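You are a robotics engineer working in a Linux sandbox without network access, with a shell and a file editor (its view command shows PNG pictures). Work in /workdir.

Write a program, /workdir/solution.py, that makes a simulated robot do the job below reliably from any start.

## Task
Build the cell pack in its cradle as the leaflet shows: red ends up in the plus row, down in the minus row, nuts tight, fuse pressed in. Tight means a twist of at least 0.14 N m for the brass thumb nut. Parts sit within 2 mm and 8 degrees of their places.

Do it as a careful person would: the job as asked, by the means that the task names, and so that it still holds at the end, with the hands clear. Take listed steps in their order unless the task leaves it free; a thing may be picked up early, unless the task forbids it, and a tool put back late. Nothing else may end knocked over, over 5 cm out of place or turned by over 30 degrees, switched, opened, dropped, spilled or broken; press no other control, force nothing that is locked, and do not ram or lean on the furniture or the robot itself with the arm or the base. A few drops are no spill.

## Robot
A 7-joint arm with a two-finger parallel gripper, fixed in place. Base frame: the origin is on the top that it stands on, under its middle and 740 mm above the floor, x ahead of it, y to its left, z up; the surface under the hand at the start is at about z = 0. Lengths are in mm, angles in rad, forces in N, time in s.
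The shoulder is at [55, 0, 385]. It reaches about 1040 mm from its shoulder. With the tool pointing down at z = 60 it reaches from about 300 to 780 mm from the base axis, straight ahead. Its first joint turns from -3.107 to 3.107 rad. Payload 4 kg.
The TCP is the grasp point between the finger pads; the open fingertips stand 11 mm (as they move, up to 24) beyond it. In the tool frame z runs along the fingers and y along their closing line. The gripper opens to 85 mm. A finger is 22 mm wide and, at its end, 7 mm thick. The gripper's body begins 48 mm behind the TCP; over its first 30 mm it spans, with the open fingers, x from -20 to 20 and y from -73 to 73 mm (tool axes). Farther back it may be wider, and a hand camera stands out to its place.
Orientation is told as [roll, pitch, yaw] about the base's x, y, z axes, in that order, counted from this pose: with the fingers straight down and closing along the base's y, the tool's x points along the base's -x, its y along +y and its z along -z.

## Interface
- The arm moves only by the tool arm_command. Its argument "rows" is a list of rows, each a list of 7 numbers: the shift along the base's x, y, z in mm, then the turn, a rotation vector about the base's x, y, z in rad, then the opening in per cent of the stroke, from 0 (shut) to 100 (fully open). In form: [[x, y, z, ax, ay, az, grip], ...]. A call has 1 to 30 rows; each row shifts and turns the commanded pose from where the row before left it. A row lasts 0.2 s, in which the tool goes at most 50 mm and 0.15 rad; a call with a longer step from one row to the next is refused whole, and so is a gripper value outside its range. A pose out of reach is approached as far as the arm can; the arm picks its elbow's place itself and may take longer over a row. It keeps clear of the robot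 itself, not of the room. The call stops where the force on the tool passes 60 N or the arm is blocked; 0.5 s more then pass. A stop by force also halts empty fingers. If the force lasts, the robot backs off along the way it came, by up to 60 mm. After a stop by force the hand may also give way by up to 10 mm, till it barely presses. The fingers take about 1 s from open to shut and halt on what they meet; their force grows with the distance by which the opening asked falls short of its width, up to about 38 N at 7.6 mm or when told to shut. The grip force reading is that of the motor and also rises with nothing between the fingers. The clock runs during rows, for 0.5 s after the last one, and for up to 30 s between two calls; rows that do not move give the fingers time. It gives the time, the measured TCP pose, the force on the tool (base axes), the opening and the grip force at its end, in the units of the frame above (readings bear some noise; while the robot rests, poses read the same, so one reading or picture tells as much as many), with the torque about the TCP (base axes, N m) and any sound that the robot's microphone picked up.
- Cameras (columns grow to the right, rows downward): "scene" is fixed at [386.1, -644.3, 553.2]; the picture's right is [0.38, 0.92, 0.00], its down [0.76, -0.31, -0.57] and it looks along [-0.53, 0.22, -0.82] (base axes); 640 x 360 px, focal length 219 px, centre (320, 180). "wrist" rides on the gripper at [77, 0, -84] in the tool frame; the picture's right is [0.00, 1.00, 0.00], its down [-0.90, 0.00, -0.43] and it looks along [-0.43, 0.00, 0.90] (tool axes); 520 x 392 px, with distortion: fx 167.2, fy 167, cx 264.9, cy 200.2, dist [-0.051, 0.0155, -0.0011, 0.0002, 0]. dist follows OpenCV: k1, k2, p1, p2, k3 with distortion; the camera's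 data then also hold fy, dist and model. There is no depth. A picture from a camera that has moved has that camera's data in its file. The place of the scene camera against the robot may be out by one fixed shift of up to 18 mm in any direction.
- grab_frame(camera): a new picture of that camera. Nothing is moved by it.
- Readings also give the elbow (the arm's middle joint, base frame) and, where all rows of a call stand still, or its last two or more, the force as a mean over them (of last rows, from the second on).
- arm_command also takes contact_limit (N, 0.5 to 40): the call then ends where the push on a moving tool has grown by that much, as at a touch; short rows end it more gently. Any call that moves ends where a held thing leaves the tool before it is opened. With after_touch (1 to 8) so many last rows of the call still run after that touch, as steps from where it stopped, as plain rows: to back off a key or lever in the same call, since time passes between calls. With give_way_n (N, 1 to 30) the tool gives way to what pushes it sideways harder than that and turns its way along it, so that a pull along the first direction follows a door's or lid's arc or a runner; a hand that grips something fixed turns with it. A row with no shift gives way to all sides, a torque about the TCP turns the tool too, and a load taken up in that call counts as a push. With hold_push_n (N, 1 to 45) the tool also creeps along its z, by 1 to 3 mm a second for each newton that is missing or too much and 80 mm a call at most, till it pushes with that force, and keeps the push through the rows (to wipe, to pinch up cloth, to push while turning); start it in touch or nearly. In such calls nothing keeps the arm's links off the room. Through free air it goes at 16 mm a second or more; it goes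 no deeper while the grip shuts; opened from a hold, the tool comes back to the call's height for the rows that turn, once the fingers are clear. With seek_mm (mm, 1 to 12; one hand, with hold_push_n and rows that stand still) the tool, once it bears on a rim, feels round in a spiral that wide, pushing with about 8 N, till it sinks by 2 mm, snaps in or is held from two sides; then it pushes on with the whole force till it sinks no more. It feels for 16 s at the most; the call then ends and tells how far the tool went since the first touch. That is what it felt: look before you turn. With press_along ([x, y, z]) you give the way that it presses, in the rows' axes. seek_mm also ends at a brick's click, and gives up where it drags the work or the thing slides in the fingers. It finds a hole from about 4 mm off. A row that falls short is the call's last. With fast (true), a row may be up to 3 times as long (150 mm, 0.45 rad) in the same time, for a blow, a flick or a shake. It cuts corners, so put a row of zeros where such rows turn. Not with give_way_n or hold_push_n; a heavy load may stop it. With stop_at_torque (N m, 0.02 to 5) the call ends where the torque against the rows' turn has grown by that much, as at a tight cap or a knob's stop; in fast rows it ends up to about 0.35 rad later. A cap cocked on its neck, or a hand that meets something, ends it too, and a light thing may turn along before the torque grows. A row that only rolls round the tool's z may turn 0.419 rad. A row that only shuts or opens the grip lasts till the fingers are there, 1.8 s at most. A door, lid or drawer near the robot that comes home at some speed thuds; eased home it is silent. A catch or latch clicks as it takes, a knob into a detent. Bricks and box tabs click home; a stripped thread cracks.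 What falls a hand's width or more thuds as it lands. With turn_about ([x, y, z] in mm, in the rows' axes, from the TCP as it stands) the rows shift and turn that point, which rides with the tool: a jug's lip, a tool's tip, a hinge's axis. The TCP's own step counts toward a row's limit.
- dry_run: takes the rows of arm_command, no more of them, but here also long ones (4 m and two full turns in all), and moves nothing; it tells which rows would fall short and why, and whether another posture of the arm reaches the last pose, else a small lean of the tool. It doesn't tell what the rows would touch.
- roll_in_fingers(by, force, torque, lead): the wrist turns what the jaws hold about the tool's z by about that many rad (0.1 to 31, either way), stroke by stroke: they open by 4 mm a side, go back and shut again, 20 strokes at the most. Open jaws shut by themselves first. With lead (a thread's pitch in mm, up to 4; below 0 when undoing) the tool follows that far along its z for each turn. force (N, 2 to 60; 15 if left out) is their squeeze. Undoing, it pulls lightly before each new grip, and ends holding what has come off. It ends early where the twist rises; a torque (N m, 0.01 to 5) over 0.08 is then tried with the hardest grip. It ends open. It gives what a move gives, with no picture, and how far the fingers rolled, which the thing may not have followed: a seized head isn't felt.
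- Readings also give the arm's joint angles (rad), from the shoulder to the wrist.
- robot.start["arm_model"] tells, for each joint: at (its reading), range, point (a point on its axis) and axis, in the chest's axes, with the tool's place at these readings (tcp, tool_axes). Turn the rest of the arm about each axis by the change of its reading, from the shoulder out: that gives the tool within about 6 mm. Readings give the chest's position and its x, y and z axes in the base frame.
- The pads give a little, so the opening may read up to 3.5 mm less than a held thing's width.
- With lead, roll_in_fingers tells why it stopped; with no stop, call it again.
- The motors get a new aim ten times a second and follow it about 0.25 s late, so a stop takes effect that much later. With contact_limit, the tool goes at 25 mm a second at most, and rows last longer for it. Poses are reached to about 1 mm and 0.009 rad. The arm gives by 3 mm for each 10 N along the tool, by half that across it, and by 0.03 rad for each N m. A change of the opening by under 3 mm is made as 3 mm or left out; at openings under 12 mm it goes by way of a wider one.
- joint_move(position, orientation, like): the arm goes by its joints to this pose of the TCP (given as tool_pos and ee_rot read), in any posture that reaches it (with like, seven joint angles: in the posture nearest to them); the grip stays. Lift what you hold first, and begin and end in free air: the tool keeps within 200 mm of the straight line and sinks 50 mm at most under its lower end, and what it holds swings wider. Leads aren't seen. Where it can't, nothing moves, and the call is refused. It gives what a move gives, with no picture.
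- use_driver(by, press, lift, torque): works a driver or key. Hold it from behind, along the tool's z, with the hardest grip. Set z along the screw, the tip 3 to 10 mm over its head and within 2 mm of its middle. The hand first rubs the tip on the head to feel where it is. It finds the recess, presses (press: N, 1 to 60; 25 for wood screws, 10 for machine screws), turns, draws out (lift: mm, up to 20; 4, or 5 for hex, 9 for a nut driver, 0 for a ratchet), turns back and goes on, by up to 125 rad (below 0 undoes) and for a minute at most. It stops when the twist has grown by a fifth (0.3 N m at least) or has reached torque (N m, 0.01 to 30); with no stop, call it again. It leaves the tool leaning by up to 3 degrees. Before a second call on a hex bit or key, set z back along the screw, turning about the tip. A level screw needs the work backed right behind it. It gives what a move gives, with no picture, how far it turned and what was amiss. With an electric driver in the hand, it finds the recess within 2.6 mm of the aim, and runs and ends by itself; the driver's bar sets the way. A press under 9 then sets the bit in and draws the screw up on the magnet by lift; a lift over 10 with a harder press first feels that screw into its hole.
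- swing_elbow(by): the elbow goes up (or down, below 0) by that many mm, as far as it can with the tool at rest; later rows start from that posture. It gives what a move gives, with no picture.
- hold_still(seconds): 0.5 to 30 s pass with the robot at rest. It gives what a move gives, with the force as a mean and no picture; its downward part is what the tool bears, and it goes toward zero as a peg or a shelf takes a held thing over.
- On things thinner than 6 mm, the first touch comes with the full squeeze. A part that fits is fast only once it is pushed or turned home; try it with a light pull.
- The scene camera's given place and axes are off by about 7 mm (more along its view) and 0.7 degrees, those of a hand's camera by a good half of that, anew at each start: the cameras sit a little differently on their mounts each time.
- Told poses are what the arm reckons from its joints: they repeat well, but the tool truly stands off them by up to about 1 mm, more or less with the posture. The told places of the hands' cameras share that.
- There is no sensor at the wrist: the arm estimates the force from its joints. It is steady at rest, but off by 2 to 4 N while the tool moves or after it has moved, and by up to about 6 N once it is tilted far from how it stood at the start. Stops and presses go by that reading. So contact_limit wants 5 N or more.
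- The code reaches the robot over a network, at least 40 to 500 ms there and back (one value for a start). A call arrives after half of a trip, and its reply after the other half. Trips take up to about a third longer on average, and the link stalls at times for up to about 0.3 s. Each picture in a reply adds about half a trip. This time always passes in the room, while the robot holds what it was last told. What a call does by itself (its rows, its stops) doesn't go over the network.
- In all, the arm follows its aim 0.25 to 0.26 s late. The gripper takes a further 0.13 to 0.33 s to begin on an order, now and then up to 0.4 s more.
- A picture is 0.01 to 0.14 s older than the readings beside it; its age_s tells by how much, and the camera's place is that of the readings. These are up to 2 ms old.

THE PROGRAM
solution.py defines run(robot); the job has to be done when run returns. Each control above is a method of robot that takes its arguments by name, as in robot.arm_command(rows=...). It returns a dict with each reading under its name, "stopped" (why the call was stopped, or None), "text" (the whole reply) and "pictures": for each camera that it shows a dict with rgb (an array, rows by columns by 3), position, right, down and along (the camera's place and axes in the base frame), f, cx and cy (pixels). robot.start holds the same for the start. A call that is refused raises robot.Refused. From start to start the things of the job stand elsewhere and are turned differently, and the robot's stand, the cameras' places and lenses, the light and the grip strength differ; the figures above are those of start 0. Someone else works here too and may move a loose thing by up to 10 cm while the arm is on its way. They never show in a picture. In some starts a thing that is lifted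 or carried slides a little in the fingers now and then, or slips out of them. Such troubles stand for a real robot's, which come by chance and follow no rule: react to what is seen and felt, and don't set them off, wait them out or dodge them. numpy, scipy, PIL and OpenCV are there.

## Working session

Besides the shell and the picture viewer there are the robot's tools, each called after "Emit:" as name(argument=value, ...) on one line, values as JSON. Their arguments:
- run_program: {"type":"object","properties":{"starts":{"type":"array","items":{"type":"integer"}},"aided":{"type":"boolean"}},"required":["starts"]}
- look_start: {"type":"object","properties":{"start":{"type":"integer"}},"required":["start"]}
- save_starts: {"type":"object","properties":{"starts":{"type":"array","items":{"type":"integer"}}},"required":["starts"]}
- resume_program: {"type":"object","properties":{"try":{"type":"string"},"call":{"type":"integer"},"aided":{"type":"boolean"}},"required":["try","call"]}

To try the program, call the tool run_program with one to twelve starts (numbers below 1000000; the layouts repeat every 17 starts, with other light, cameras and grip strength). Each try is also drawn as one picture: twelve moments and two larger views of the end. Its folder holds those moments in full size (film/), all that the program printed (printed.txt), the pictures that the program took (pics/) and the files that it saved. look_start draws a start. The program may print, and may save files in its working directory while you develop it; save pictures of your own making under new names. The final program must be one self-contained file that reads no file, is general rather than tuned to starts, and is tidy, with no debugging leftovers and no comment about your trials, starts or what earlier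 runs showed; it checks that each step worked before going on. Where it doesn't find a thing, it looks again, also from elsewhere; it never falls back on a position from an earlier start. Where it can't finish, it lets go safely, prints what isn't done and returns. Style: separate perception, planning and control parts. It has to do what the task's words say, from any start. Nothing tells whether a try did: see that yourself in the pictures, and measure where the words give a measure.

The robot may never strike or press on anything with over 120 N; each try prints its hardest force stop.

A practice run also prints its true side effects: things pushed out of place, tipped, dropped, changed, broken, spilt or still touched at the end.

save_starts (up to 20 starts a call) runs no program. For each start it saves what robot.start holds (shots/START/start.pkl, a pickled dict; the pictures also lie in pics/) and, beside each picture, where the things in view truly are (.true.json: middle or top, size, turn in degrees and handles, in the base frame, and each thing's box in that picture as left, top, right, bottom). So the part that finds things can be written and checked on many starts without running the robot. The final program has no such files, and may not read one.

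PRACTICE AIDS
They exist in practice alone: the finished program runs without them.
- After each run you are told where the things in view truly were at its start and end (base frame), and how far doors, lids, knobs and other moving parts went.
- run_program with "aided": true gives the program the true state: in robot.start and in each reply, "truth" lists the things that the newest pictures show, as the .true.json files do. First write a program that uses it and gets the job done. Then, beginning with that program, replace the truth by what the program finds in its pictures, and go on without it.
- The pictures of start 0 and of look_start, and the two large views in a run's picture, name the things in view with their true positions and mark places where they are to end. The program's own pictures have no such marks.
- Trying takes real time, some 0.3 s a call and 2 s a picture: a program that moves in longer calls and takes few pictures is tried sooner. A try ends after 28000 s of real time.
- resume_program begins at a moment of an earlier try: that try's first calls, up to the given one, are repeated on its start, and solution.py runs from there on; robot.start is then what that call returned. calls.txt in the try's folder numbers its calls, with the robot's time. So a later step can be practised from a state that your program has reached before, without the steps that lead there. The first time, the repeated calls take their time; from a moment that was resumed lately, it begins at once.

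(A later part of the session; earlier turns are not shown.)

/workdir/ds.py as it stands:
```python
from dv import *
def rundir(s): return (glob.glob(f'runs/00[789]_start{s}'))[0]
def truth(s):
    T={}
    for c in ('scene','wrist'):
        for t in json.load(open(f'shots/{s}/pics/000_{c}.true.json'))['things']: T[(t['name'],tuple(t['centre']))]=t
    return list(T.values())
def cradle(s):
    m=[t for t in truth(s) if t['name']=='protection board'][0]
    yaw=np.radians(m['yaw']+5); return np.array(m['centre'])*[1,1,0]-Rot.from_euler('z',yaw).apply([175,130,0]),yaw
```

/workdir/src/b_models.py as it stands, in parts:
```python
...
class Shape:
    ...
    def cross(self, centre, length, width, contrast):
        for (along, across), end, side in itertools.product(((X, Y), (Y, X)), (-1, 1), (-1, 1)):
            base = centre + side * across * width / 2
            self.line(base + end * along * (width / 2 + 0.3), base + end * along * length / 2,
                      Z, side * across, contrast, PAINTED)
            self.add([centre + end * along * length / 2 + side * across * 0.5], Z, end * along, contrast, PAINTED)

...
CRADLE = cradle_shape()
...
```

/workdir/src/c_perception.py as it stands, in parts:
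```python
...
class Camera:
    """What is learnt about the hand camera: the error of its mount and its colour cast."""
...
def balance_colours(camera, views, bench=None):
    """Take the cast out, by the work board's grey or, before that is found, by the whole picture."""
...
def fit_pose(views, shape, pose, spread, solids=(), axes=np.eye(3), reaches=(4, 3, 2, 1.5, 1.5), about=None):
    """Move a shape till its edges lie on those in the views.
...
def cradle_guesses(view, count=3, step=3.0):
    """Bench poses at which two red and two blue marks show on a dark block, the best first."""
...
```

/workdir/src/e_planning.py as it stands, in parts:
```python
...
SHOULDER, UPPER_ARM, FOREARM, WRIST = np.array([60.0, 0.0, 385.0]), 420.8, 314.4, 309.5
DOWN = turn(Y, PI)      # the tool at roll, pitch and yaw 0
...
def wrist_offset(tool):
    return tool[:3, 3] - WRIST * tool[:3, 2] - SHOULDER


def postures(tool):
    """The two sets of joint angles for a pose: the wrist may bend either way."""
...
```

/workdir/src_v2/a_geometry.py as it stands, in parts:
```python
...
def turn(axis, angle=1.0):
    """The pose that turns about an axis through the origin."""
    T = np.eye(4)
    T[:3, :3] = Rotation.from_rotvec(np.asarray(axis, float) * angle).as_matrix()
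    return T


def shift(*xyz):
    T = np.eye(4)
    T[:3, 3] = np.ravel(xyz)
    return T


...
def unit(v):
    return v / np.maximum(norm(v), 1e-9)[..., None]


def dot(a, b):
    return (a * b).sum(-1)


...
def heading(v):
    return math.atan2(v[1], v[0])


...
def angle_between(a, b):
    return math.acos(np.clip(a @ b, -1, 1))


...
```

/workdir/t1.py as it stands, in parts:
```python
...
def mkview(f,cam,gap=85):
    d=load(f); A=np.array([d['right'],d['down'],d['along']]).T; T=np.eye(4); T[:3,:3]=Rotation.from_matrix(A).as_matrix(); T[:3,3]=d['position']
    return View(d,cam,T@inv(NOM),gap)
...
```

```bash
cd /workdir && for s in 35 38; do echo == $s; cat runs/021_start$s/printed.txt; cat runs/021_start$s/calls.txt | cut -c1-150; ls runs/021_start$s/pics; done; cat ov.py t1.py mont.py | head -120
```

```text
== 35
Stopped: the cradle is nowhere to be seen. Not done: plus cell 1, plus cell 2, plus cell 3, plus cell 4, minus cell 1, minus cell 2, minus cell 3, minus cell 4, sleeve 1, sleeve 2, grid, plus bar, minus bar, board, nut 1, nut 2, fuse.
1 4.8 s arm_command
2 4.9 s grab_frame
3 9.4 s arm_command
4 9.5 s grab_frame
5 14.9 s arm_command
6 15.0 s grab_frame
7 18.8 s arm_command
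8 18.9 s grab_frame
9 23.6 s arm_command
10 23.7 s grab_frame
11 31.3 s arm_command
12 34.3 s arm_command
13 34.5 s grab_frame
14 36.6 s arm_command
000_scene.json
000_scene.png
000_wrist.json
000_wrist.png
002_wrist.json
002_wrist.png
005_wrist.json
005_wrist.png
008_wrist.json
008_wrist.png
010_wrist.json
010_wrist.png
013_wrist.json
013_wrist.png
017_wrist.json
017_wrist.png
== 38
Stopped: the cradle is nowhere to be seen. Not done: plus cell 1, plus cell 2, plus cell 3, plus cell 4, minus cell 1, minus cell 2, minus cell 3, minus cell 4, sleeve 1, sleeve 2, grid, plus bar, minus bar, board, nut 1, nut 2, fuse.
1 5.8 s arm_command
2 6.0 s grab_frame
3 8.8 s arm_command
4 9.0 s grab_frame
5 14.6 s arm_command
6 14.7 s grab_frame
7 18.7 s arm_command
8 18.9 s grab_frame
9 23.8 s arm_command
10 24.0 s grab_frame
11 31.8 s arm_command
12 34.9 s arm_command
13 35.1 s grab_frame
14 37.4 s arm_command
000_scene.json
000_scene.png
000_wrist.json
000_wrist.png
003_wrist.json
003_wrist.png
005_wrist.json
005_wrist.png
008_wrist.json
008_wrist.png
010_wrist.json
010_wrist.png
013_wrist.json
013_wrist.png
017_wrist.json
017_wrist.png
from t1 import *
from mont import mont
NAMES={'cell':'pack cell','sleeve':'spacer sleeve','grid':'cell grid','plus bar':'bus bar','minus bar':'bus bar','board':'protection board','nut':'brass thumb nut','fuse':'blade fuse'}
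def overlay(v,shape,pose,solids=(),size=None,out=240,draw=True):
    m=carry(pose,shape.middle); u=v.project(m); r=size or np.abs(v.project(carry(pose,shape.skin))-u).max()+8
    k=out/(2*r); M=np.array([[k,0,out/2-k*u[0]],[0,k,out/2-k*u[1]]])
    im=cv2.warpAffine(np.clip(v.image(),0,255).astype(np.uint8)[:,:,::-1].copy(),M,(out,out),flags=cv2.INTER_CUBIC)
    e=visible_edges(v,shape,pose,solids)
    if len(e[0]) and draw:
        mt=match_edges(v,e,pose,1.5)
        for p,h in zip(v.project(mt.points),mt.hits()):
            cv2.circle(im,tuple(np.round((k*(p-u)+out/2)*4).astype(int)),4,(0,255,0) if h else (255,0,255),-1,cv2.LINE_AA,2)
    return im
import sys,time,importlib
from ds import *
for _f in sorted(glob.glob('src/[a-x]_*.py')): exec(compile(open(_f).read(),_f,'exec'))
def note(*a,**k): pass
NOM=CAMERA_IN_TOOL@turn(Z,PI/2)
def mkview(f,cam,gap=85):
    d=load(f); A=np.array([d['right'],d['down'],d['along']]).T; T=np.eye(4); T[:3,:3]=Rotation.from_matrix(A).as_matrix(); T[:3,3]=d['position']
    return View(d,cam,T@inv(NOM),gap)
def setup(s,verbose=True):
    cam=Camera(); vs=[mkview(f,cam) for f in pics(rundir(s))[:15]]
    c,yaw=cradle(s); out=[]
    for v in vs[:3] if verbose else vs[2:3]:
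        balance_colours(cam,[v]); r=locate_cradle(v)
        out.append(None if r is None else (np.round(r[0][:2,3]-c[:2]).tolist(),round(float(np.degrees(wrap(math.atan2(r[0][1,0],r[0][0,0])-yaw)))),round(float(r[1]),2)))
    b=Bench(r[0]); balance_colours(cam,vs[2:],b)
    b.pose=centre_mount(cam,vs[3],vs[13])
    sh=calibrate(cam,vs[2:],b)
    if verbose: print(s,out,'cal %.2f'%sh,np.round(b.pose[:2,3]-c[:2],2),'%.4f'%wrap(math.atan2(b.pose[1,0],b.pose[0,0])-yaw),np.round(cam.mount_error[:3,3],1),np.round(rotation_between(np.eye(4),cam.mount_error),4))
    return cam,vs,b
if __name__=='__main__':
    for s in range(17):
        t=time.time(); setup(s)
    print(time.time()-t)
def quick(s):
    import pickle
    cam=Camera(); cam.mount_error,cam.gains,P=pickle.load(open(f'v/cal{s}.pkl','rb'))
    return cam,[mkview(f,cam) for f in pics(rundir(s))[:15]],Bench(P)
import sys,cv2,glob,numpy as np
def mont(files,out,cols=2,s=1.0,box=None,label=True):
    ims=[]
    for f in files:
        im=cv2.imread(f) if isinstance(f,str) else f
        if box: im=im[box[1]:box[3],box[0]:box[2]]
        im=cv2.resize(im,None,fx=s,fy=s,interpolation=cv2.INTER_CUBIC if s>=1 else cv2.INTER_AREA)
        if label and isinstance(f,str): cv2.putText(im,f.split('/')[-1][:-4],(3,14),0,.45,(0,255,255),1)
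        ims.append(im)
    h=max(i.shape[0] for i in ims); w=max(i.shape[1] for i in ims)
    ims=[cv2.copyMakeBorder(i,0,h-i.shape[0],0,w-i.shape[1],0) for i in ims]
    while len(ims)%cols: ims.append(ims[0]*0)
    cv2.imwrite(out,np.vstack([np.hstack(ims[i:i+cols]) for i in range(0,len(ims),cols)]))
if __name__=='__main__':
    import argparse
    p=argparse.ArgumentParser(); p.add_argument('f',nargs='+'); p.add_argument('-o',default='v/a.png'); p.add_argument('-c',type=int,default=2); p.add_argument('-s',type=float,default=1); p.add_argument('-b',type=int,nargs=4)
    a=p.parse_args(); mont(a.f,a.o,a.c,a.s,a.b)
```

```bash
cd /workdir && for s in 34 37 40 41 43 45 46; do echo == $s; cat runs/021_start$s/printed.txt | cut -c1-200;  grep -v "^$" runs/021_start$s/log.txt | awk '/^PLAN/{p=$0} /^TROUBLE|^seek/{print substr(p,1,75) " || " $0}' | cut -c1-250; done
```

```text
== 34
Looking again: the fingers didn't get down to the grid.
The cell pack is built.
PLAN grid [338.7 -380.8 20.8] cost 6.38 tilt 0.47 0.44 twist -0.43 0.17 #15 || TROUBLE the fingers didn't get down to the grid [325.5 -340.7 42.2] row 17: CONTACT F[-1.9 -0.3 2.2] Tz 0.05 gap 70.4 t 335.8 #161 
== 37
Looking again: a move was refused (row 1 steps farther than a row can; nothing moved).
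Looking again: the fingers didn't get down to the cell.
Looking again: the cell slipped out of the fingers.
Looking again: a move was refused (row 1 steps farther than a row can; nothing moved).
Looking again: a move was refused (row 1 steps farther than a row can; nothing moved).
Looking again: a move was refused (row 1 steps farther than a row can; nothing moved).
Looking again: the cell slipped out of the fingers.
Looking again: the cell slipped out of the fingers.
Looking again: the cell isn't where it was.
The cell pack is built.
PLAN STAGE cell [749.7 209.3 10.3] cost 12.30 tilt 0.00 1.53 twist -0.22 0. || TROUBLE a move was refused (row 1 steps farther than a row can; nothing moved) [747.5 207.8 239.4]  F[-0.6 0.4 -2.0] Tz 0.0 gap 17.9 t 75.8 #39 {'out of reach, approached 
PLAN plus cell 1 [32.5 416.1 19.0] cost 6.58 tilt 0.87 0.70 twist -0.31 -0. || TROUBLE the fingers didn't get down to the cell [10.2 396.7 85.2]  F[1.2 3.2 -0.3] Tz 0.18 gap 32.4 t 216.6 #91 {'out of reach, approached as far as the arm can': 'row 7 (
PLAN plus cell 1 [32.4 416.0 20.5] cost 6.41 tilt 0.87 0.65 twist -0.30 -0. || TROUBLE the cell slipped out of the fingers [223.0 331.8 147.6] row 13: the held thing left the tool; the commanded pose is now the measured one F[0.8 1.7 -2.2] Tz -0.14 g
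PLAN plus cell 1 [189.7 372.8 19.0] cost 7.39 tilt 0.87 0.70 twist -0.10 -0 || TROUBLE a move was refused (row 1 steps farther than a row can; nothing moved) [-88.0 662.6 362.1]  F[4.7 3.4 -0.6] Tz 0.97 gap 32.4 t 356.7 #161 {'out of reach, approache
PLAN STAGE cell [189.6 372.7 19.0] cost 8.39 tilt 0.70 0.87 twist -0.06 0.1 || TROUBLE a move was refused (row 1 steps farther than a row can; nothing moved) [352.9 586.6 351.6]  F[4.3 5.5 -1.1] Tz 0.5 gap 18.4 t 427.9 #191 {'out of reach, approached
PLAN STAGE cell [189.6 372.2 19.0] cost 9.06 tilt 0.35 1.22 twist 0.25 0.20 || TROUBLE a move was refused (row 1 steps farther than a row can; nothing moved) [458.2 537.7 337.0]  F[2.1 4.5 -1.6] Tz 0.15 gap 17.9 t 509.8 #228 {'out of reach, approache
PLAN STAGE cell [191.5 372.2 19.0] cost 9.05 tilt 0.52 1.05 twist 0.02 0.38 || TROUBLE the cell slipped out of the fingers [13.7 425.5 226.7] row 4: the held thing left the tool; the commanded pose is now the measured one F[0.8 -0.1 0.5] Tz 0.02 gap 
PLAN minus cell 2 [144.0 251.0 42.5] cost 1.77 tilt 0.14 0.14 twist 0.01 -0 || TROUBLE the cell slipped out of the fingers [144.4 252.6 181.9] row 6: the held thing left the tool; the commanded pose is now the measured one F[-1.6 0.7 -0.8] Tz -0.03 g
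PLAN minus cell 2 [185.7 209.1 50.5] cost 2.49 tilt 0.14 0.14 twist -0.04 - || TROUBLE the cell isn't where it was [207.3 245.4 127.4]  F[-2.3 0.5 -1.6] Tz 0.05 gap 85.1 t 1037.2 #458 
== 40
Looking again: the nut slipped out of the fingers.
Looking again: the fingers didn't get the fuse.
The cell pack is built.
PLAN nut 1 [546.5 300.7 15.0] cost 0.82 tilt 0.00 0.00 twist 0.50 -0.78 #24 || TROUBLE the nut slipped out of the fingers [445.4 295.6 144.4] row 11: the held thing left the tool; the commanded pose is now the measured one F[1.9 1.6 0.2] Tz -0.01 gap
PLAN fuse [650.5 191.0 12.6] cost 7.77 tilt 0.87 0.70 twist -0.74 -0.04 #30 || TROUBLE the fingers didn't get the fuse [650.8 173.9 34.4]  F[0.5 0.9 0.9] Tz 0.46 gap 0.0 t 964.6 #306 
== 41
Looking again: the fingers didn't get the plus bar.
The cell pack is built.
PLAN plus bar [217.4 442.8 17.5] cost 2.27 tilt 0.00 0.00 twist -1.34 -0.65 || TROUBLE the fingers didn't get the plus bar [216.7 442.9 41.8]  F[-0.9 0.1 1.3] Tz -0.04 gap 0.0 t 371.1 #182 
PLAN nut 2 [310.5 404.3 15.0] cost 0.88 tilt 0.00 0.00 twist 1.09 -0.60 #25 || seek [0.8 -2.3 4.7][2 -3 21]  F[-3.1 4.2 6.7] Tz -0.11 gap 18.4 t 552.3 #264 {'the tool went since the first touch': [0.8, -2.8, -3.4]}
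== 43
Looking again: the fingers didn't get the fuse.
The cell pack is built.
PLAN nut 1 [335.0 320.9 15.0] cost 0.82 tilt 0.00 0.00 twist 0.45 -0.77 #25 || seek [-0.2 -0.4 3.3][-5 -4 -44]  F[0.1 -5.6 9.0] Tz -0.24 gap 18.8 t 725.5 #264 {'the tool went since the first touch': [-0.3, 0.3, -1.5]}
PLAN fuse [615.1 201.1 12.6] cost 9.20 tilt 0.70 0.87 twist -0.12 0.37 #282 || TROUBLE the fingers didn't get the fuse [603.1 189.1 36.4]  F[-0.6 -2.2 -0.6] Tz 0.16 gap 0.0 t 971.2 #286 
== 45
The cell pack is built.
PLAN nut 1 [512.0 443.3 15.0] cost 0.79 tilt 0.00 0.00 twist -0.28 -0.77 #2 || seek [-0.1 -1.6 5.0][7 2 6] row 3: it sank and bears again, or is held from two sides; the commanded pose is now the measured one F[0.2 1.4 1.3] Tz -0.04 gap 19.9 t 743.7 
== 46
Looking again: the cell slipped out of the fingers.
Looking again: the grid slipped out of the fingers.
Looking again: the fingers didn't get the plus bar.
Looking again: the plus bar slipped out of the fingers.
Looking again: the minus bar slipped out of the fingers.
Looking again: a pose is out of reach.
Looking again: the fingers didn't get the minus bar.
Looking again: a move was refused (row 1 steps farther than a row can; nothing moved).
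Looking again: the minus bar slipped out of the fingers.
Looking again: no minus bar is seen where the fingers can get at it.
Looking again: no minus bar is seen where the fingers can get at it.
Looking again: no minus bar is seen where the fingers can get at it.
Stopped: no minus bar is seen where the fingers can get at it. Not done: minus bar, board, nut 1, nut 2, fuse.
PLAN minus cell 3 [523.0 209.4 42.5] cost 0.98 tilt 0.00 0.00 twist 0.09 -0 || TROUBLE the cell slipped out of the fingers [522.9 209.8 146.0] row 4: the held thing left the tool; the commanded pose is now the measured one F[0.8 1.1 -0.7] Tz -0.06 ga
PLAN grid [375.3 429.8 16.0] cost 2.03 tilt 0.00 0.00 twist -0.98 -0.67 #17 || TROUBLE the grid slipped out of the fingers [375.4 430.0 116.9] row 5: the held thing left the tool; the commanded pose is now the measured one F[0.2 0.2 -0.8] Tz -0.01 ga
PLAN plus bar [221.5 354.8 17.5] cost 3.19 tilt 0.14 0.14 twist -0.68 -0.47 || TROUBLE the fingers didn't get the plus bar [223.6 354.5 43.1]  F[-0.6 0.4 1.6] Tz 0.04 gap 0.0 t 490.9 #230 
PLAN plus bar [159.1 340.9 17.5] cost 3.07 tilt 0.00 0.00 twist -1.23 -0.64 || TROUBLE the plus bar slipped out of the fingers [327.7 281.2 149.2] row 11: the held thing left the tool; the commanded pose is now the measured one F[-1.3 2.1 -0.8] Tz 0.
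PLAN minus bar [240.3 426.8 17.5] cost 2.09 tilt 0.00 0.00 twist -0.53 -0.7 || TROUBLE the minus bar slipped out of the fingers [365.0 296.4 143.7] row 12: the held thing left the tool; the commanded pose is now the measured one F[-1.6 0.8 -0.9] Tz 0
PLAN STAGE minus bar [335.0 308.1 16.0] cost 8.75 tilt 0.14 1.03 twist 0.45 || TROUBLE a pose is out of reach [-128.4 518.2 330.5]  F[-2.0 0.9 -1.3] Tz -0.35 gap 12.0 t 714.0 #335 {'out of reach, approached as far as the arm can': "row 1 (row 1: the 
PLAN STAGE minus bar [335.0 309.7 16.0] cost 9.07 tilt 0.44 0.73 twist 0.32 || TROUBLE the fingers didn't get the minus bar [336.2 328.9 40.7]  F[-0.4 1.1 5.6] Tz 0.22 gap 0.0 t 787.5 #370 
PLAN STAGE minus bar [334.6 308.6 16.0] cost 10.79 tilt 0.14 1.31 twist 1.5 || TROUBLE a move was refused (row 1 steps farther than a row can; nothing moved) [-1.0 782.7 351.2]  F[0.1 0.4 0.0] Tz -0.09 gap 12.0 t 886.2 #417 {'out of reach, approached
PLAN STAGE minus bar [335.8 308.7 16.0] cost 11.64 tilt 0.28 0.89 twist -2. || TROUBLE the minus bar slipped out of the fingers [336.4 322.5 125.2] row 5: the held thing left the tool; the commanded pose is now the measured one F[0.1 -0.3 -2.0] Tz -0
PLAN STAGE minus bar [335.8 308.7 16.0] cost 11.64 tilt 0.28 0.89 twist -2. || TROUBLE no minus bar is seen where the fingers can get at it [336.6 304.7 127.4]  F[0.0 0.7 -0.5] Tz -0.01 gap 85.3 t 1014.4 #479 
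PLAN STAGE minus bar [335.8 308.7 16.0] cost 11.64 tilt 0.28 0.89 twist -2. || TROUBLE no minus bar is seen where the fingers can get at it [336.7 304.4 127.2]  F[0.6 0.5 0.0] Tz -0.08 gap 85.3 t 1085.9 #519 
PLAN STAGE minus bar [335.8 308.7 16.0] cost 11.64 tilt 0.28 0.89 twist -2. || TROUBLE no minus bar is seen where the fingers can get at it [336.3 304.6 126.8]  F[0.7 0.6 0.2] Tz 0.02 gap 85.3 t 1126.2 #542 
PLAN STAGE minus bar [335.8 308.7 16.0] cost 11.64 tilt 0.28 0.89 twist -2. || TROUBLE no minus bar is seen where the fingers can get at it [336.2 305.2 127.7]  F[1.4 1.4 -1.8] Tz 0.02 gap 85.3 t 1167.5 #566 
```

```bash
cd /workdir && python mont.py runs/021_start35/pics/00[25]_wrist.png runs/021_start35/pics/008_wrist.png runs/021_start38/pics/003_wrist.png runs/021_start38/pics/00[58]_wrist.png -c 3 && cat > t11.py <<'E'
from t1 import *
for s in (35,38):
  for f in sorted(glob.glob(f'runs/021_start{s}/pics/*wrist.png'))[1:4]:
    cam=Camera(); v=mkview(f,cam); balance_colours(cam,[v])
    gs=cradle_guesses(v)
    print(s,f[-13:],cam.gains.round(2),[(g[:2,3].round().tolist(),round(heading(g[:3,0]),2),round(fit_pose([v], CRADLE, g, (5, 5, 6, 0, 0, 0.04), reaches=(5, 4, 3, 2, 1.5, 1.5))[1],2)) for g in gs])
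E
python t11.py
```

```text
35 002_wrist.png [0.85 0.84 0.87] [([258.0, -377.0], -1.56, np.float64(0.4)), ([276.0, 46.0], -3.04, np.float64(0.11)), ([249.0, -491.0], -1.76, np.float64(0.24))]
35 005_wrist.png [0.72 0.73 0.76] []
35 008_wrist.png [0.86 0.86 0.89] [([258.0, -377.0], -1.56, np.float64(0.45)), ([216.0, -380.0], 1.56, np.float64(0.24)), ([249.0, -494.0], -1.76, np.float64(0.25))]
38 003_wrist.png [0.93 0.92 0.9 ] [([382.0, 254.0], -0.0, np.float64(0.36)), ([385.0, 209.0], 3.12, np.float64(0.29)), ([502.0, 248.0], -0.12, np.float64(0.27))]
38 005_wrist.png [0.97 0.95 0.93] [([380.0, 255.0], -0.0, np.float64(0.48)), ([383.0, 213.0], 3.12, np.float64(0.31)), ([497.0, 243.0], -0.16, np.float64(0.23))]
38 008_wrist.png [0.77 0.78 0.77] []
```

View /workdir/v/a.png

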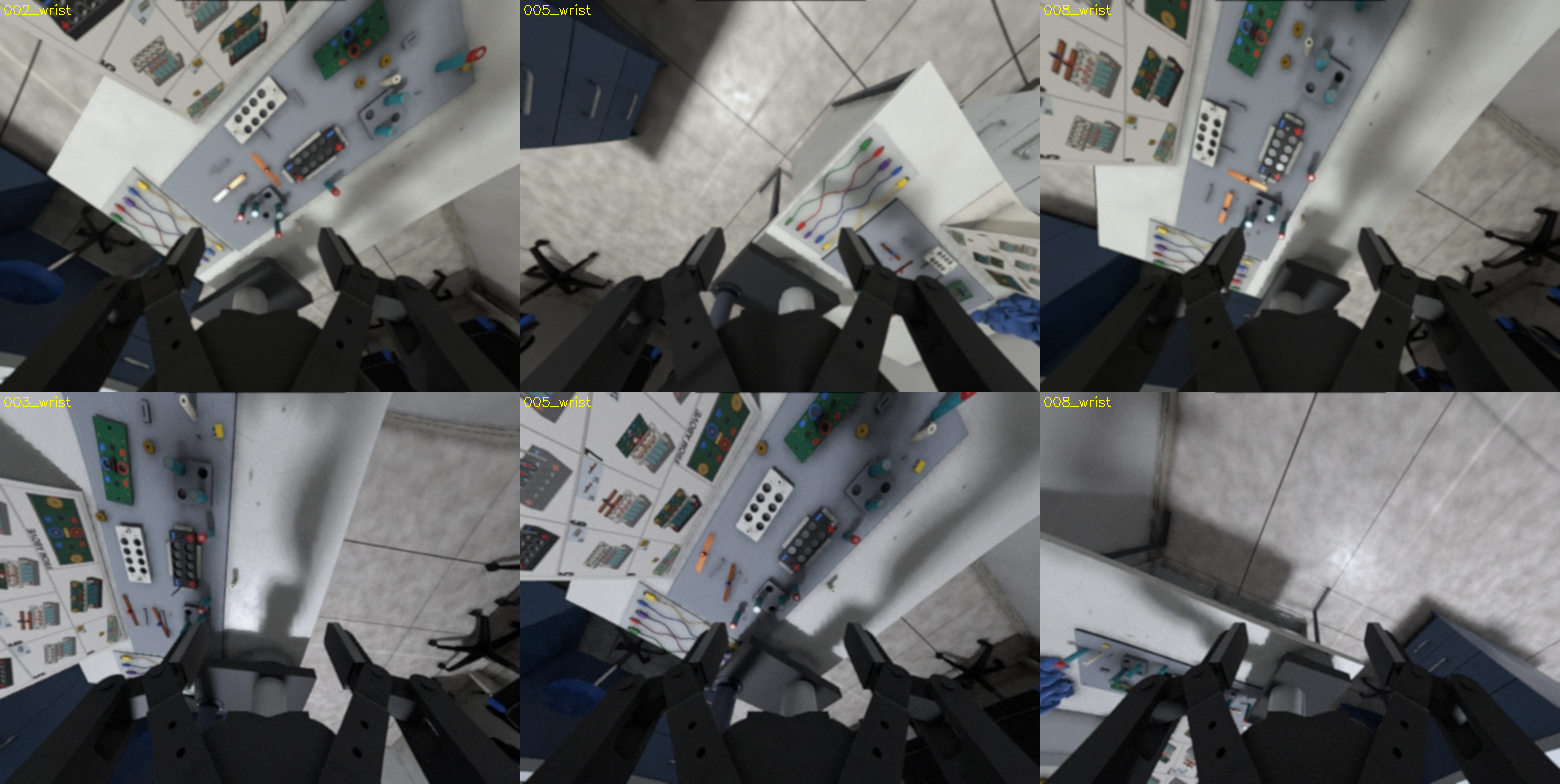

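```bash
cd /workdir && for n in 38 39 40 160 161 190 191 227 228 90 91; do grep "^$n " runs/021_start37/replies.txt | cut -c1-1300; echo; done; grep -n "^3[89] \|^40 " runs/021_start37/calls.txt
```

```text
38 arm_command {'rows': 2} {'stopped': None, 'clock': 72.8, 'tool_pos': [749.4, 209.0, 26.9], 'ee_rot': [-0.002, 0.0, -3.068], 'contact_force': [-1.0, 0.1, 2.7], 'mean force': [-0.92, 0.16, 2.23], 'wrist_torque': [-0.16, -0.21, 0.19], 'finger_gap': 17.9, 'grip_force': 33.2, 'joint angles': [0.243, 1.492, -0.326, 0.372, 0.337, 1.297, -0.29], 'elbow': [468.2, 95.1, 420.0], "joints allow a turn about the tool's z of": [2.793, -3.316]}

39 arm_command {'rows': 30} {'stopped': None, 'clock': 75.8, 'tool_pos': [747.5, 207.8, 239.4], 'ee_rot': [-0.003, 0.005, -3.068], 'contact_force': [-0.6, 0.4, -2.0], 'wrist_torque': [0.01, 0.0, 0.0], 'finger_gap': 17.9, 'grip_force': 33.3, 'joint angles': [0.288, 1.344, -0.37, 0.019, 0.365, 1.773, -0.223], 'elbow': [454.2, 110.9, 481.9], 'out of reach, approached as far as the arm can': 'row 10 (row 10: joint 4 at its end (1 is at the shoulder); short by 25.0 mm and 0.0 rad)', "joints allow a turn about the tool's z of": [2.793, -3.142]}

40 arm_command {'rows': 6} {'stopped': None, 'clock': 77.7, 'tool_pos': [749.6, 210.0, 130.8], 'ee_rot': [-0.002, 0.003, -3.068], 'contact_force': [-0.9, -0.6, 1.0], 'wrist_torque': [-0.09, -0.03, -0.01], 'finger_gap': 17.9, 'grip_force': 32.5, 'joint angles': [0.241, 1.351, -0.349, 0.372, 0.342, 1.438, -0.293], 'elbow': [460.0, 92.0, 479.2], "joints allow a turn about the tool's z of": [2.793, -3.316]}


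161 arm_command {'rows': 30} {'stopped': None, 'clock': 356.7, 'tool_pos': [-88.0, 662.6, 362.1], 'ee_rot': [1.449, 0.707, 0.134], 'contact_force': [4.7, 3.4, -0.6], 'wrist_torque': [-0.13, 0.01, 0.97], 'finger_gap': 32.4, 'grip_force': 0.0, 'joint angles': [1.028, 1.386, -1.368, 2.094, 3.056, 1.297, -0.962], 'elbow': [282.1, 348.0, 468.0], 'out of reach, approached as far as the arm can': 'row 23 (row 23: joint 5 at its end (1 is at the shoulder); short by 26.0 mm and 0.122 rad)', "joints allow a turn about the tool's z of": [2.618, -4.712]}

190 arm_command {'rows': 30} {'stopped': None, 'clock': 421.9, 'tool_pos': [99.9, 498.6, 348.9], 'ee_rot': [0.161, 0.476, -1.307], 'contact_force': [1.5, 1.4, -0.4], 'wrist_torque': [-0.5, 0.05, 0.17], 'finger_gap': 18.4, 'grip_force': 32.4, 'joint angles': [0.866, 0.311, -0.785, 1.925, 0.513, 0.538, -0.159], 'elbow': [145.8, 90.0, 786.8], "joints allow a turn about the tool's z of": [2.793, -3.84]}

191 arm_command {'rows': 30} {'stopped': None, 'clock': 427.9, 'tool_pos': [352.9, 586.6, 351.6], 'ee_rot': [-1.363, 1.016, 2.855], 'contact_force': [4.3, 5.5, -1.1], 'wrist_torque': [-0.18, -0.02, 0.5], 'finger_gap': 18.4, 'grip_force': 33.1, 'joint angles': [0.319, 1.459, -1.421, 2.168, 3.061, 1.356, -2.285], 'elbow': [459.9, 121.1, 437.9], 'out of reach, approached as far as the arm can': 'row 12 (row 12: joint 5 at its end (1 is at the shoulder); short by 17.0 mm and 0.105 rad)', "joints allow a turn about the tool's z of": [1.222, -6.109]}

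227 arm_command {'rows': 30} {'stopped': None, 'clock': 507.5, 'tool_pos': [331.0, 564.8, 343.6], 'ee_rot': [0.564, 0.86, -1.325], 'contact_force': [0.6, 2.5, -1.6], 'wrist_torque': [-0.4, -0.08, 0.26], 'finger_gap': 17.9, 'grip_force': 33.1, 'joint angles': [0.538, 0.599, -0.833, 2.035, 2.382, 0.525, -1.728], 'elbow': [264.0, 113.1, 734.9], "joints allow a turn about the tool's z of": [2.793, -5.585]}

228 arm_command {'rows': 30} {'stopped': None, 'clock': 509.8, 'tool_pos': [458.2, 537.7, 337.0], 'ee_rot': [-0.625, 1.416, -2.843], 'contact_force': [2.1, 4.5, -1.6], 'wrist_torque': [-0.12, -0.03, 0.15], 'finger_gap': 17.9, 'grip_force': 32.5, 'joint angles': [0.195, 1.311, -1.23, 2.124, 3.067, 1.304, -2.066], 'elbow': [458.9, 68.9, 499.0], 'out of reach, approached as far as the arm can': 'row 7 (row 7: joint 5 at its end (1 is at the shoulder); short by 22.0 mm and 0.14 rad)', "joints allow a turn about the tool's z of": [1.745, -5.585]}


91 arm_command {'rows': 17, 'contact_limit': 9} {'stopped': None, 'clock': 216.6, 'tool_pos': [10.2, 396.7, 85.2], 'ee_rot': [0.003, 0.867, -2.366], 'contact_force': [1.2, 3.2, -0.3], 'wrist_torque': [-0.44, -0.1, 0.18], 'finger_gap': 32.4, 'grip_force': 0.1, 'joint angles': [1.578, 1.552, -1.096, 2.215, 1.915, 2.051, -3.067], 'elbow': [66.1, 421.0, 397.8], 'out of reach, approached as far as the arm can': 'row 7 (row 7: joint 6, 7 at its end (1 is at the shoulder); short by 10.0 mm and 0.0 rad)', "joints allow a turn about the tool's z of": [0.0, -6.109]}

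38:38 72.8 s arm_command
39:39 75.8 s arm_command
40:40 77.7 s arm_command
```

```bash
cd /workdir && for n in 333 334 335 416 417; do grep "^$n " runs/021_start46/replies.txt | cut -c1-1300; echo; done; grep -c "out of reach" runs/02[01]*/replies.txt
```

```text
333 arm_command {'rows': 30} {'stopped': None, 'clock': 710.6, 'tool_pos': [-228.0, 528.7, 345.9], 'ee_rot': [0.913, 0.986, -0.075], 'contact_force': [-0.7, 1.3, -0.1], 'wrist_torque': [-0.21, -0.14, 0.02], 'finger_gap': 12.0, 'grip_force': 28.0, 'joint angles': [1.318, 0.902, -1.141, 2.269, 2.724, 1.096, -1.721], 'elbow': [151.0, 313.9, 650.0], "joints allow a turn about the tool's z of": [3.142, -1.745]}

334 arm_command {'rows': 26} {'stopped': None, 'clock': 713.1, 'tool_pos': [-127.9, 518.2, 330.5], 'ee_rot': [0.686, 1.278, -0.831], 'contact_force': [-2.3, 0.6, -1.8], 'wrist_torque': [0.05, -0.24, -0.41], 'finger_gap': 12.0, 'grip_force': 27.7, 'joint angles': [1.484, 1.197, -1.236, 2.386, 2.578, 1.974, -2.063], 'elbow': [104.0, 386.9, 543.9], 'out of reach, approached as far as the arm can': "row 9 (row 9: the arm would meet the robot's body; short by 30.0 mm and 0.122 rad)", "joints allow a turn about the tool's z of": [1.047, 0.0]}

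335 arm_command {'rows': 22} {'stopped': None, 'clock': 714.0, 'tool_pos': [-128.4, 518.2, 330.5], 'ee_rot': [0.686, 1.278, -0.831], 'contact_force': [-2.0, 0.9, -1.3], 'wrist_torque': [-0.01, -0.27, -0.35], 'finger_gap': 12.0, 'grip_force': 28.2, 'joint angles': [1.485, 1.197, -1.236, 2.384, 2.578, 1.974, -2.063], 'elbow': [102.9, 387.1, 544.0], 'out of reach, approached as far as the arm can': "row 1 (row 1: the arm would meet the robot's body; short by 7.0 mm and 0.017 rad)", "joints allow a turn about the tool's z of": [1.047, 0.0]}

416 arm_command {'rows': 30} {'stopped': None, 'clock': 885.1, 'tool_pos': [15.2, 780.9, 348.6], 'ee_rot': [1.353, 0.935, -0.12], 'contact_force': [-0.9, 0.4, 0.0], 'wrist_torque': [-0.32, -0.12, -0.23], 'finger_gap': 12.0, 'grip_force': 27.6, 'joint angles': [0.986, 1.319, -1.234, 1.735, 3.014, 1.005, -1.299], 'elbow': [292.1, 332.9, 495.0], "joints allow a turn about the tool's z of": [2.793, -4.887]}

417 arm_command {'rows': 30} {'stopped': None, 'clock': 886.2, 'tool_pos': [-1.0, 782.7, 351.2], 'ee_rot': [1.401, 0.944, -0.065], 'contact_force': [0.1, 0.4, 0.0], 'wrist_torque': [-0.15, -0.11, -0.09], 'finger_gap': 12.0, 'grip_force': 28.1, 'joint angles': [0.993, 1.408, -1.323, 1.728, 3.06, 1.031, -1.204], 'elbow': [294.9, 341.1, 458.8], 'out of reach, approached as far as the arm can': 'row 1 (row 1: joint 5 at its end (1 is at the shoulder); short by 24.0 mm and 0.07 rad)', "joints allow a turn about the tool's z of": [2.443, -4.363]}

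runs/020_start19/replies.txt:0
runs/020_start25/replies.txt:0
runs/020_start27/replies.txt:0
runs/020_start30/replies.txt:0
runs/020_start31/replies.txt:0
runs/020_start33/replies.txt:0
runs/021_start34/replies.txt:0
runs/021_start35/replies.txt:0
runs/021_start37/replies.txt:5
runs/021_start38/replies.txt:0
runs/021_start40/replies.txt:0
runs/021_start41/replies.txt:0
runs/021_start43/replies.txt:0
runs/021_start45/replies.txt:0
runs/021_start46/replies.txt:3
```

```bash
cd /workdir && cat > t12.py <<'E'
from t1 import *
import ast,re
rows=[]
for f in sorted(glob.glob('runs/0[12]*/replies.txt')):
    if int(f[5:8])<19: continue
    out=[]
    for l in open(f):
        i=l.index("{'stopped'") if "{'stopped'" in l else None
        if i is None: continue
        r=ast.literal_eval(l[i:]); q=np.array(r['joint angles'])
        T=shift(r['tool_pos']) @ turn(Rotation.from_euler("xyz", r["ee_rot"]).as_rotvec()) @ DOWN
        p=postures(T)[0]; w=wrist_offset(T); e=np.array(r['elbow'])-SHOULDER
        n=unit(w); eu=unit(e-dot(e,n)*n); up=unit(Z-dot(Z,n)*n); sw=math.atan2(np.cross(up,eu)@n,up@eu)
        out.append((int(l.split()[0]),sw,p[3],p[4],p[5],q[4],q[5],q[6],r['elbow'][2],angle_between(T[:3,2],-Z)))
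    a=np.array(out); k=np.abs(a[:,1]).argmax()
    print(f[5:-12],len(a),'max swivel %.2f at #%d'%(a[k,1],a[k,0]),'planned r/b/t',a[k,2:5].round(2),'actual',a[k,5:8].round(2),'min bend %.2f'%a[:,6].min(),'max roll %.2f'%np.abs(a[:,5]).max(),'med sw %.2f'%np.median(np.abs(a[:,1])), 'min elbow z',a[:,8].min())
    rows.append(a)
a=np.vstack(rows); a=a[a[:,9]>0.3]
np.set_printoptions(linewidth=200,suppress=True)
for lo,hi in ((0,.2),(.2,.35),(.35,.5),(.5,.7),(.7,1),(1,2.2)):
  for rl,rh in ((0,.5),(.5,1),(1,1.4),(1.4,1.8),(1.8,3.2)):
    m=(a[:,3]>lo)&(a[:,3]<=hi)&(np.abs(a[:,2])>rl)&(np.abs(a[:,2])<=rh)
    if m.any(): print('bend',lo,hi,'roll',rl,rh,m.sum(),'swivel med %.2f max %.2f'%(np.median(np.abs(a[m,1])),np.abs(a[m,1]).max()),'act roll max %.2f'%np.abs(a[m,5]).max())
E
python t12.py
```

```text
019_start0 402 max swivel 1.35 at #537 planned r/b/t [0.   1.32 2.73] actual [1.29 1.61 2.34] min bend -0.58 max roll 2.35 med sw 0.57 min elbow z 454.1
019_start15 385 max swivel 1.10 at #501 planned r/b/t [-1.66  0.82  2.8 ] actual [1.34 0.21 0.2 ] min bend -1.74 max roll 2.16 med sw 0.23 min elbow z 411.1
019_start3 408 max swivel 1.34 at #55 planned r/b/t [-0.86  1.06  2.83] actual [0.73 0.96 1.57] min bend -1.69 max roll 1.55 med sw 0.33 min elbow z 343.9
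020_start19 211 max swivel 0.66 at #277 planned r/b/t [-1.14  0.9   1.94] actual [-0.4   0.72  1.69] min bend 0.01 max roll 0.82 med sw 0.04 min elbow z 393.0
020_start25 244 max swivel 1.71 at #226 planned r/b/t [-0.    0.54  1.71] actual [1.54 1.72 0.54] min bend -0.43 max roll 2.93 med sw 0.13 min elbow z 352.2
020_start27 246 max swivel 0.76 at #161 planned r/b/t [-0.01  0.73  1.7 ] actual [0.93 1.   1.  ] min bend -0.92 max roll 1.78 med sw 0.20 min elbow z 465.9
020_start30 233 max swivel 0.79 at #140 planned r/b/t [-0.    1.14  2.12] actual [0.8  1.25 1.83] min bend -1.75 max roll 1.72 med sw 0.15 min elbow z 403.9
020_start31 228 max swivel 0.87 at #296 planned r/b/t [ 1.35  1.09 -2.63] actual [-1.26 -1.75  0.54] min bend -1.75 max roll 1.62 med sw 0.14 min elbow z 445.9
020_start33 301 max swivel 0.92 at #302 planned r/b/t [-0.01  0.56  1.71] actual [1.14 1.03 0.74] min bend -1.25 max roll 2.10 med sw 0.23 min elbow z 470.8
021_start34 239 max swivel 0.64 at #184 planned r/b/t [0.   0.62 1.7 ] actual [0.88 0.86 0.97] min bend -1.23 max roll 2.11 med sw 0.08 min elbow z 471.1
021_start35 8 max swivel 0.67 at #9 planned r/b/t [ 0.    1.13 -0.14] actual [ 0.59  1.28 -0.69] min bend 1.10 max roll 0.59 med sw 0.26 min elbow z 727.2
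021_start37 431 max swivel 1.61 at #100 planned r/b/t [-0.    1.05  1.07] actual [1.49 1.72 0.35] min bend -0.75 max roll 3.07 med sw 0.35 min elbow z 379.9
021_start38 8 max swivel 0.42 at #9 planned r/b/t [ 0.01  1.12 -0.14] actual [ 0.38  1.18 -0.48] min bend 1.06 max roll 0.38 med sw 0.15 min elbow z 756.0
021_start40 243 max swivel 0.96 at #334 planned r/b/t [-0.96  1.18  2.22] actual [0.07 0.99 1.78] min bend 0.07 max roll 1.11 med sw 0.23 min elbow z 381.7
021_start41 229 max swivel 0.85 at #205 planned r/b/t [-0.01  0.52  1.7 ] actual [1.11 0.96 0.73] min bend -1.45 max roll 1.85 med sw 0.23 min elbow z 395.9
021_start43 233 max swivel 0.82 at #159 planned r/b/t [-0.    0.75  1.7 ] actual [0.97 1.05 0.99] min bend -0.74 max roll 1.12 med sw 0.26 min elbow z 492.0
021_start45 225 max swivel 0.74 at #159 planned r/b/t [-0.    0.66  1.71] actual [0.95 0.95 0.95] min bend -0.64 max roll 1.97 med sw 0.21 min elbow z 464.1
021_start46 353 max swivel 1.39 at #434 planned r/b/t [-0.    1.18  1.11] actual [1.32 1.6  0.55] min bend 0.10 max roll 3.06 med sw 0.38 min elbow z 437.1
bend 0 0.2 roll 0 0.5 2 swivel med 0.01 max 0.01 act roll max 0.27
bend 0 0.2 roll 1.8 3.2 6 swivel med 0.07 max 0.33 act roll max 1.31
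bend 0.2 0.35 roll 0 0.5 2 swivel med 0.09 max 0.09 act roll max 0.31
bend 0.2 0.35 roll 1.4 1.8 6 swivel med 0.88 max 0.89 act roll max 1.71
bend 0.2 0.35 roll 1.8 3.2 6 swivel med 0.53 max 0.81 act roll max 2.38
bend 0.35 0.5 roll 0 0.5 5 swivel med 0.27 max 0.43 act roll max 0.74
bend 0.35 0.5 roll 0.5 1 4 swivel med 0.86 max 0.86 act roll max 1.46
bend 0.35 0.5 roll 1.4 1.8 2 swivel med 0.62 max 0.87 act roll max 1.68
bend 0.35 0.5 roll 1.8 3.2 6 swivel med 0.35 max 0.65 act roll max 0.81
bend 0.5 0.7 roll 0 0.5 5 swivel med 0.21 max 0.56 act roll max 0.84
bend 0.5 0.7 roll 0.5 1 3 swivel med 0.39 max 0.39 act roll max 1.15
bend 0.5 0.7 roll 1 1.4 3 swivel med 0.57 max 0.57 act roll max 1.33
bend 0.5 0.7 roll 1.4 1.8 14 swivel med 0.58 max 0.86 act roll max 1.74
bend 0.5 0.7 roll 1.8 3.2 15 swivel med 0.35 max 0.89 act roll max 2.35
bend 0.7 1 roll 0 0.5 20 swivel med 0.51 max 1.29 act roll max 1.33
bend 0.7 1 roll 1 1.4 44 swivel med 0.74 max 0.86 act roll max 2.11
bend 0.7 1 roll 1.4 1.8 41 swivel med 0.29 max 1.24 act roll max 1.92
bend 0.7 1 roll 1.8 3.2 28 swivel med 0.57 max 1.29 act roll max 3.06
bend 1 2.2 roll 0 0.5 146 swivel med 0.20 max 1.30 act roll max 1.17
bend 1 2.2 roll 0.5 1 36 swivel med 0.67 max 1.34 act roll max 2.04
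bend 1 2.2 roll 1 1.4 28 swivel med 0.18 max 0.87 act roll max 1.85
bend 1 2.2 roll 1.4 1.8 23 swivel med 0.63 max 0.99 act roll max 2.65
bend 1 2.2 roll 1.8 3.2 21 swivel med 0.52 max 1.40 act roll max 3.07
```

```bash
cd /workdir && for p in "021_start41 plus.bar" "021_start40 fuse" "021_start43 fuse" "020_start27 fuse" "021_start34 grid"; do set -- $p; echo "== $p"; grep -v "^$" runs/$1/log.txt | grep -B7 -A7 "^TROUBLE the fingers didn" | cut -c1-260; done
```

```text
== 021_start41 plus.bar
slide 0.78 -> 0.78 drop -0.2
hand share 0.78 [-0.2 -0.4 -0.0][0 -0 -5] seat [0.5 0.4] #165
touch [0.2 -0.2 -0.4][0 2 -2]  F[-1.9 -2.8 8.7] Tz 0.11 gap 56.0 t 341.0 #169 
after score 0.87 [0.9 -0.0 -0.1][0 1 0]
inspect score 0.86 [0.0 -0.2 0.8][-18 5 3]
PLAN plus bar [217.4 442.8 17.5] cost 2.27 tilt 0.00 0.00 twist -1.34 -0.65 #178
hover score 0.75 [-0.4 -0.5 0.0][-0 0 2]
TROUBLE the fingers didn't get the plus bar [216.7 442.9 41.8]  F[-0.9 0.1 1.3] Tz -0.04 gap 0.0 t 371.1 #182 
LIST #200 t 396.2 bo[556 385 23]90 fu[680 217 13]89 mi[196 346 23]79 nu[311 404 15]78 pl[174 413 18]75 nu[500 451 15]74
inspect score 0.86 [-0.0 -0.1 0.2][-11 -1 -0]
PLAN plus bar [173.9 413.1 17.5] cost 2.92 tilt 0.00 0.00 twist -1.41 -0.65 #206
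hover score 0.78 [-0.1 0.4 0.0][0 0 -6]
shut [0.6 0.0 -0.5][4 2 3]  F[-0.5 -0.8 1.9] Tz 0.14 gap 11.6 t 426.6 #210 
slide 0.60 -> 0.60 drop -0.4
hand share 0.60 [-0.2 -0.5 -0.0][0 -1 3] seat [1.1 0.2] #212
== 021_start40 fuse
roll [-0.0 -0.6 0.2][-0 7 -588]  F[-0.6 1.8 0.4] Tz 0.11 gap 28.8 t 886.7 #285 {'fingers rolled': 7.994, 'strokes': 4}
roll [0.5 -0.7 0.2][6 -5 -61] the twist at the wrist rose to the torque asked for F[-1.2 1.2 1.4] Tz -0.04 gap 28.8 t 928.4 #287 {'fingers rolled': 6.405, 'strokes': 5}
after score 0.42 [-1.3 0.3 0.3][-1 0 -0]
after3 score 0.79 [0.1 -0.4 0.4][-30 5 -0]
inspect score 0.90 [-0.4 0.1 -0.1][16 -6 40]
PLAN fuse [650.5 191.0 12.6] cost 7.77 tilt 0.87 0.70 twist -0.74 -0.04 #302
hover score 0.81 [0.4 -0.4 -0.0][-0 0 -10]
TROUBLE the fingers didn't get the fuse [650.8 173.9 34.4]  F[0.5 0.9 0.9] Tz 0.46 gap 0.0 t 964.6 #306 
LIST #324 t 991.0 fu[704 206 13]91
inspect score 0.86 [-1.0 -0.1 -0.5][-49 -25 43]
PLAN fuse [703.1 205.8 12.6] cost 7.41 tilt 0.87 0.70 twist 2.22 0.38 #330
hover score 0.94 [0.6 0.0 -0.0][0 0 -12]
shut [0.1 -0.7 0.2][-2 -1 -1]  F[-0.4 0.7 3.4] Tz 0.24 gap 19.1 t 1015.2 #334 
slide 0.75 -> 0.78 drop -0.4
hand share 0.75 [-0.3 -0.1 0.1][-0 -1 -0] seat [-0.3 -1.0] #336
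== 021_start43 fuse
roll [0.3 -1.0 -0.2][-7 11 -2049]  F[-1.4 -1.1 0.9] Tz 0.04 gap 28.8 t 839.3 #269 {'fingers rolled': 7.994, 'strokes': 4}
roll [0.2 -0.6 -1.0][-11 -13 -628]  F[-1.2 -0.1 0.3] Tz -0.03 gap 28.8 t 883.4 #271 {'fingers rolled': 7.994, 'strokes': 4}
roll [-0.0 -0.8 -1.6][9 -1 -203] the twist at the wrist rose to the torque asked for F[-0.5 -0.2 0.1] Tz 0.0 gap 28.8 t 925.7 #273 {'fingers rolled': 6.405, 'strokes': 5}
after score 0.56 [-0.4 -0.1 0.2][1 2 0]
inspect score 0.91 [0.0 0.2 -0.4][7 15 -45]
PLAN fuse [615.1 201.1 12.6] cost 9.20 tilt 0.70 0.87 twist -0.12 0.37 #282
hover score 0.94 [-0.1 0.1 -0.0][0 -0 12]
TROUBLE the fingers didn't get the fuse [603.1 189.1 36.4]  F[-0.6 -2.2 -0.6] Tz 0.16 gap 0.0 t 971.2 #286 
LIST #304 t 999.2 fu[681 183 13]93
inspect score 0.91 [-0.0 0.3 -0.7][34 6 -76]
PLAN fuse [681.2 182.9 12.6] cost 6.92 tilt 0.87 0.70 twist -0.11 0.38 #310
hover score 0.95 [0.2 -0.1 -0.0][0 -0 7]
shut [-0.2 -0.5 -0.5][-1 -2 -3]  F[0.3 -0.8 2.7] Tz 0.24 gap 19.2 t 1029.2 #314 
slide 0.70 -> 0.72 drop 0.1
hand share 0.70 [0.2 -0.0 -0.1][-0 0 -1] seat [0.1 -0.9] #317
== 020_start27 fuse
roll [-0.6 0.8 3.4][-3 -6 -2038]  F[-0.3 0.3 0.2] Tz 0.06 gap 28.5 t 836.7 #265 {'fingers rolled': 7.994, 'strokes': 4}
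roll [-0.6 -0.3 1.4][8 2 -613]  F[2.0 0.7 -1.8] Tz -0.08 gap 28.5 t 881.4 #267 {'fingers rolled': 7.994, 'strokes': 4}
roll [-0.4 -0.2 0.6][-3 0 -196] the twist at the wrist rose to the torque asked for F[1.2 -0.1 -0.8] Tz 0.06 gap 28.5 t 924.4 #269 {'fingers rolled': 6.405, 'strokes': 5}
after score 0.62 [-0.6 -0.3 0.2][1 2 -0]
inspect score 0.94 [7.2 2.0 -8.6][-44 -30 36]
PLAN STAGE fuse [743.2 268.7 5.1] cost 14.69 tilt 0.24 0.52 twist -0.20 -0.15 #278
hover score 0.93 [0.4 0.3 -0.0][0 -0 -3]
TROUBLE the fingers didn't get the fuse [745.1 269.0 30.2]  F[1.6 0.3 -0.7] Tz 0.29 gap 0.0 t 966.0 #282 
LIST #300 t 992.5 fu[778 220 3]84
inspect score 0.92 [-0.3 -0.2 -2.2][-7 -12 64]
PLAN STAGE fuse [778.0 220.0 2.6] cost 14.12 tilt 0.17 0.17 twist -0.14 2.21 #306
hover score 0.92 [-0.3 0.2 -0.0][0 0 11]
shut [-0.1 0.9 -0.8][-1 1 1]  F[0.8 0.3 -1.2] Tz 0.0 gap 18.3 t 1032.6 #310 
slide 0.89 -> 0.74 drop -1.5
hand share 0.89 [-0.8 0.5 -0.1][-0 -0 1] seat [-0.0 0.0] #313
== 021_start34 grid
slide 0.71 -> 0.78 drop -0.6
hand share 0.71 [-0.2 -0.0 -0.1][-1 1 -0] seat [-0.1 -0.2] #145
touch [-0.3 -0.3 -0.2][2 1 0]  F[-3.0 1.7 10.4] Tz 0.15 gap 12.7 t 305.6 #149 
after score 0.76 [-0.4 -0.3 0.1][-5 -2 -0]
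inspect score 0.92 [0.1 0.1 0.3][1 -4 1]
PLAN grid [338.7 -380.8 20.8] cost 6.38 tilt 0.47 0.44 twist -0.43 0.17 #158
hover score 0.86 [-0.3 -0.6 0.0][0 -0 -1]
TROUBLE the fingers didn't get down to the grid [325.5 -340.7 42.2] row 17: CONTACT F[-1.9 -0.3 2.2] Tz 0.05 gap 70.4 t 335.8 #161 
LIST #179 t 362.7 bo[386 -605 22]92 fu[178 -738 13]89 gr[339 -381 21]88 nu[340 -489 15]79 mi[408 -255 23]78 nu[451 -457 15]78 pl[330 -240 25]76
inspect score 0.89 [0.0 -0.0 0.4][2 -3 -1]
PLAN grid [338.6 -380.9 20.7] cost 7.03 tilt 0.22 0.14 twist -1.57 -0.78 #185
hover score 0.87 [-0.0 0.2 -0.0][-0 -0 -1]
shut [0.5 -0.3 0.4][-1 2 -2]  F[-2.1 0.8 2.4] Tz 0.12 gap 56.1 t 393.7 #189 
slide 0.42 -> 0.70 drop 0.7
hand share 0.70 [-0.6 0.1 3.3][-1 -68 4] seat [0.0 0.0] #191
```

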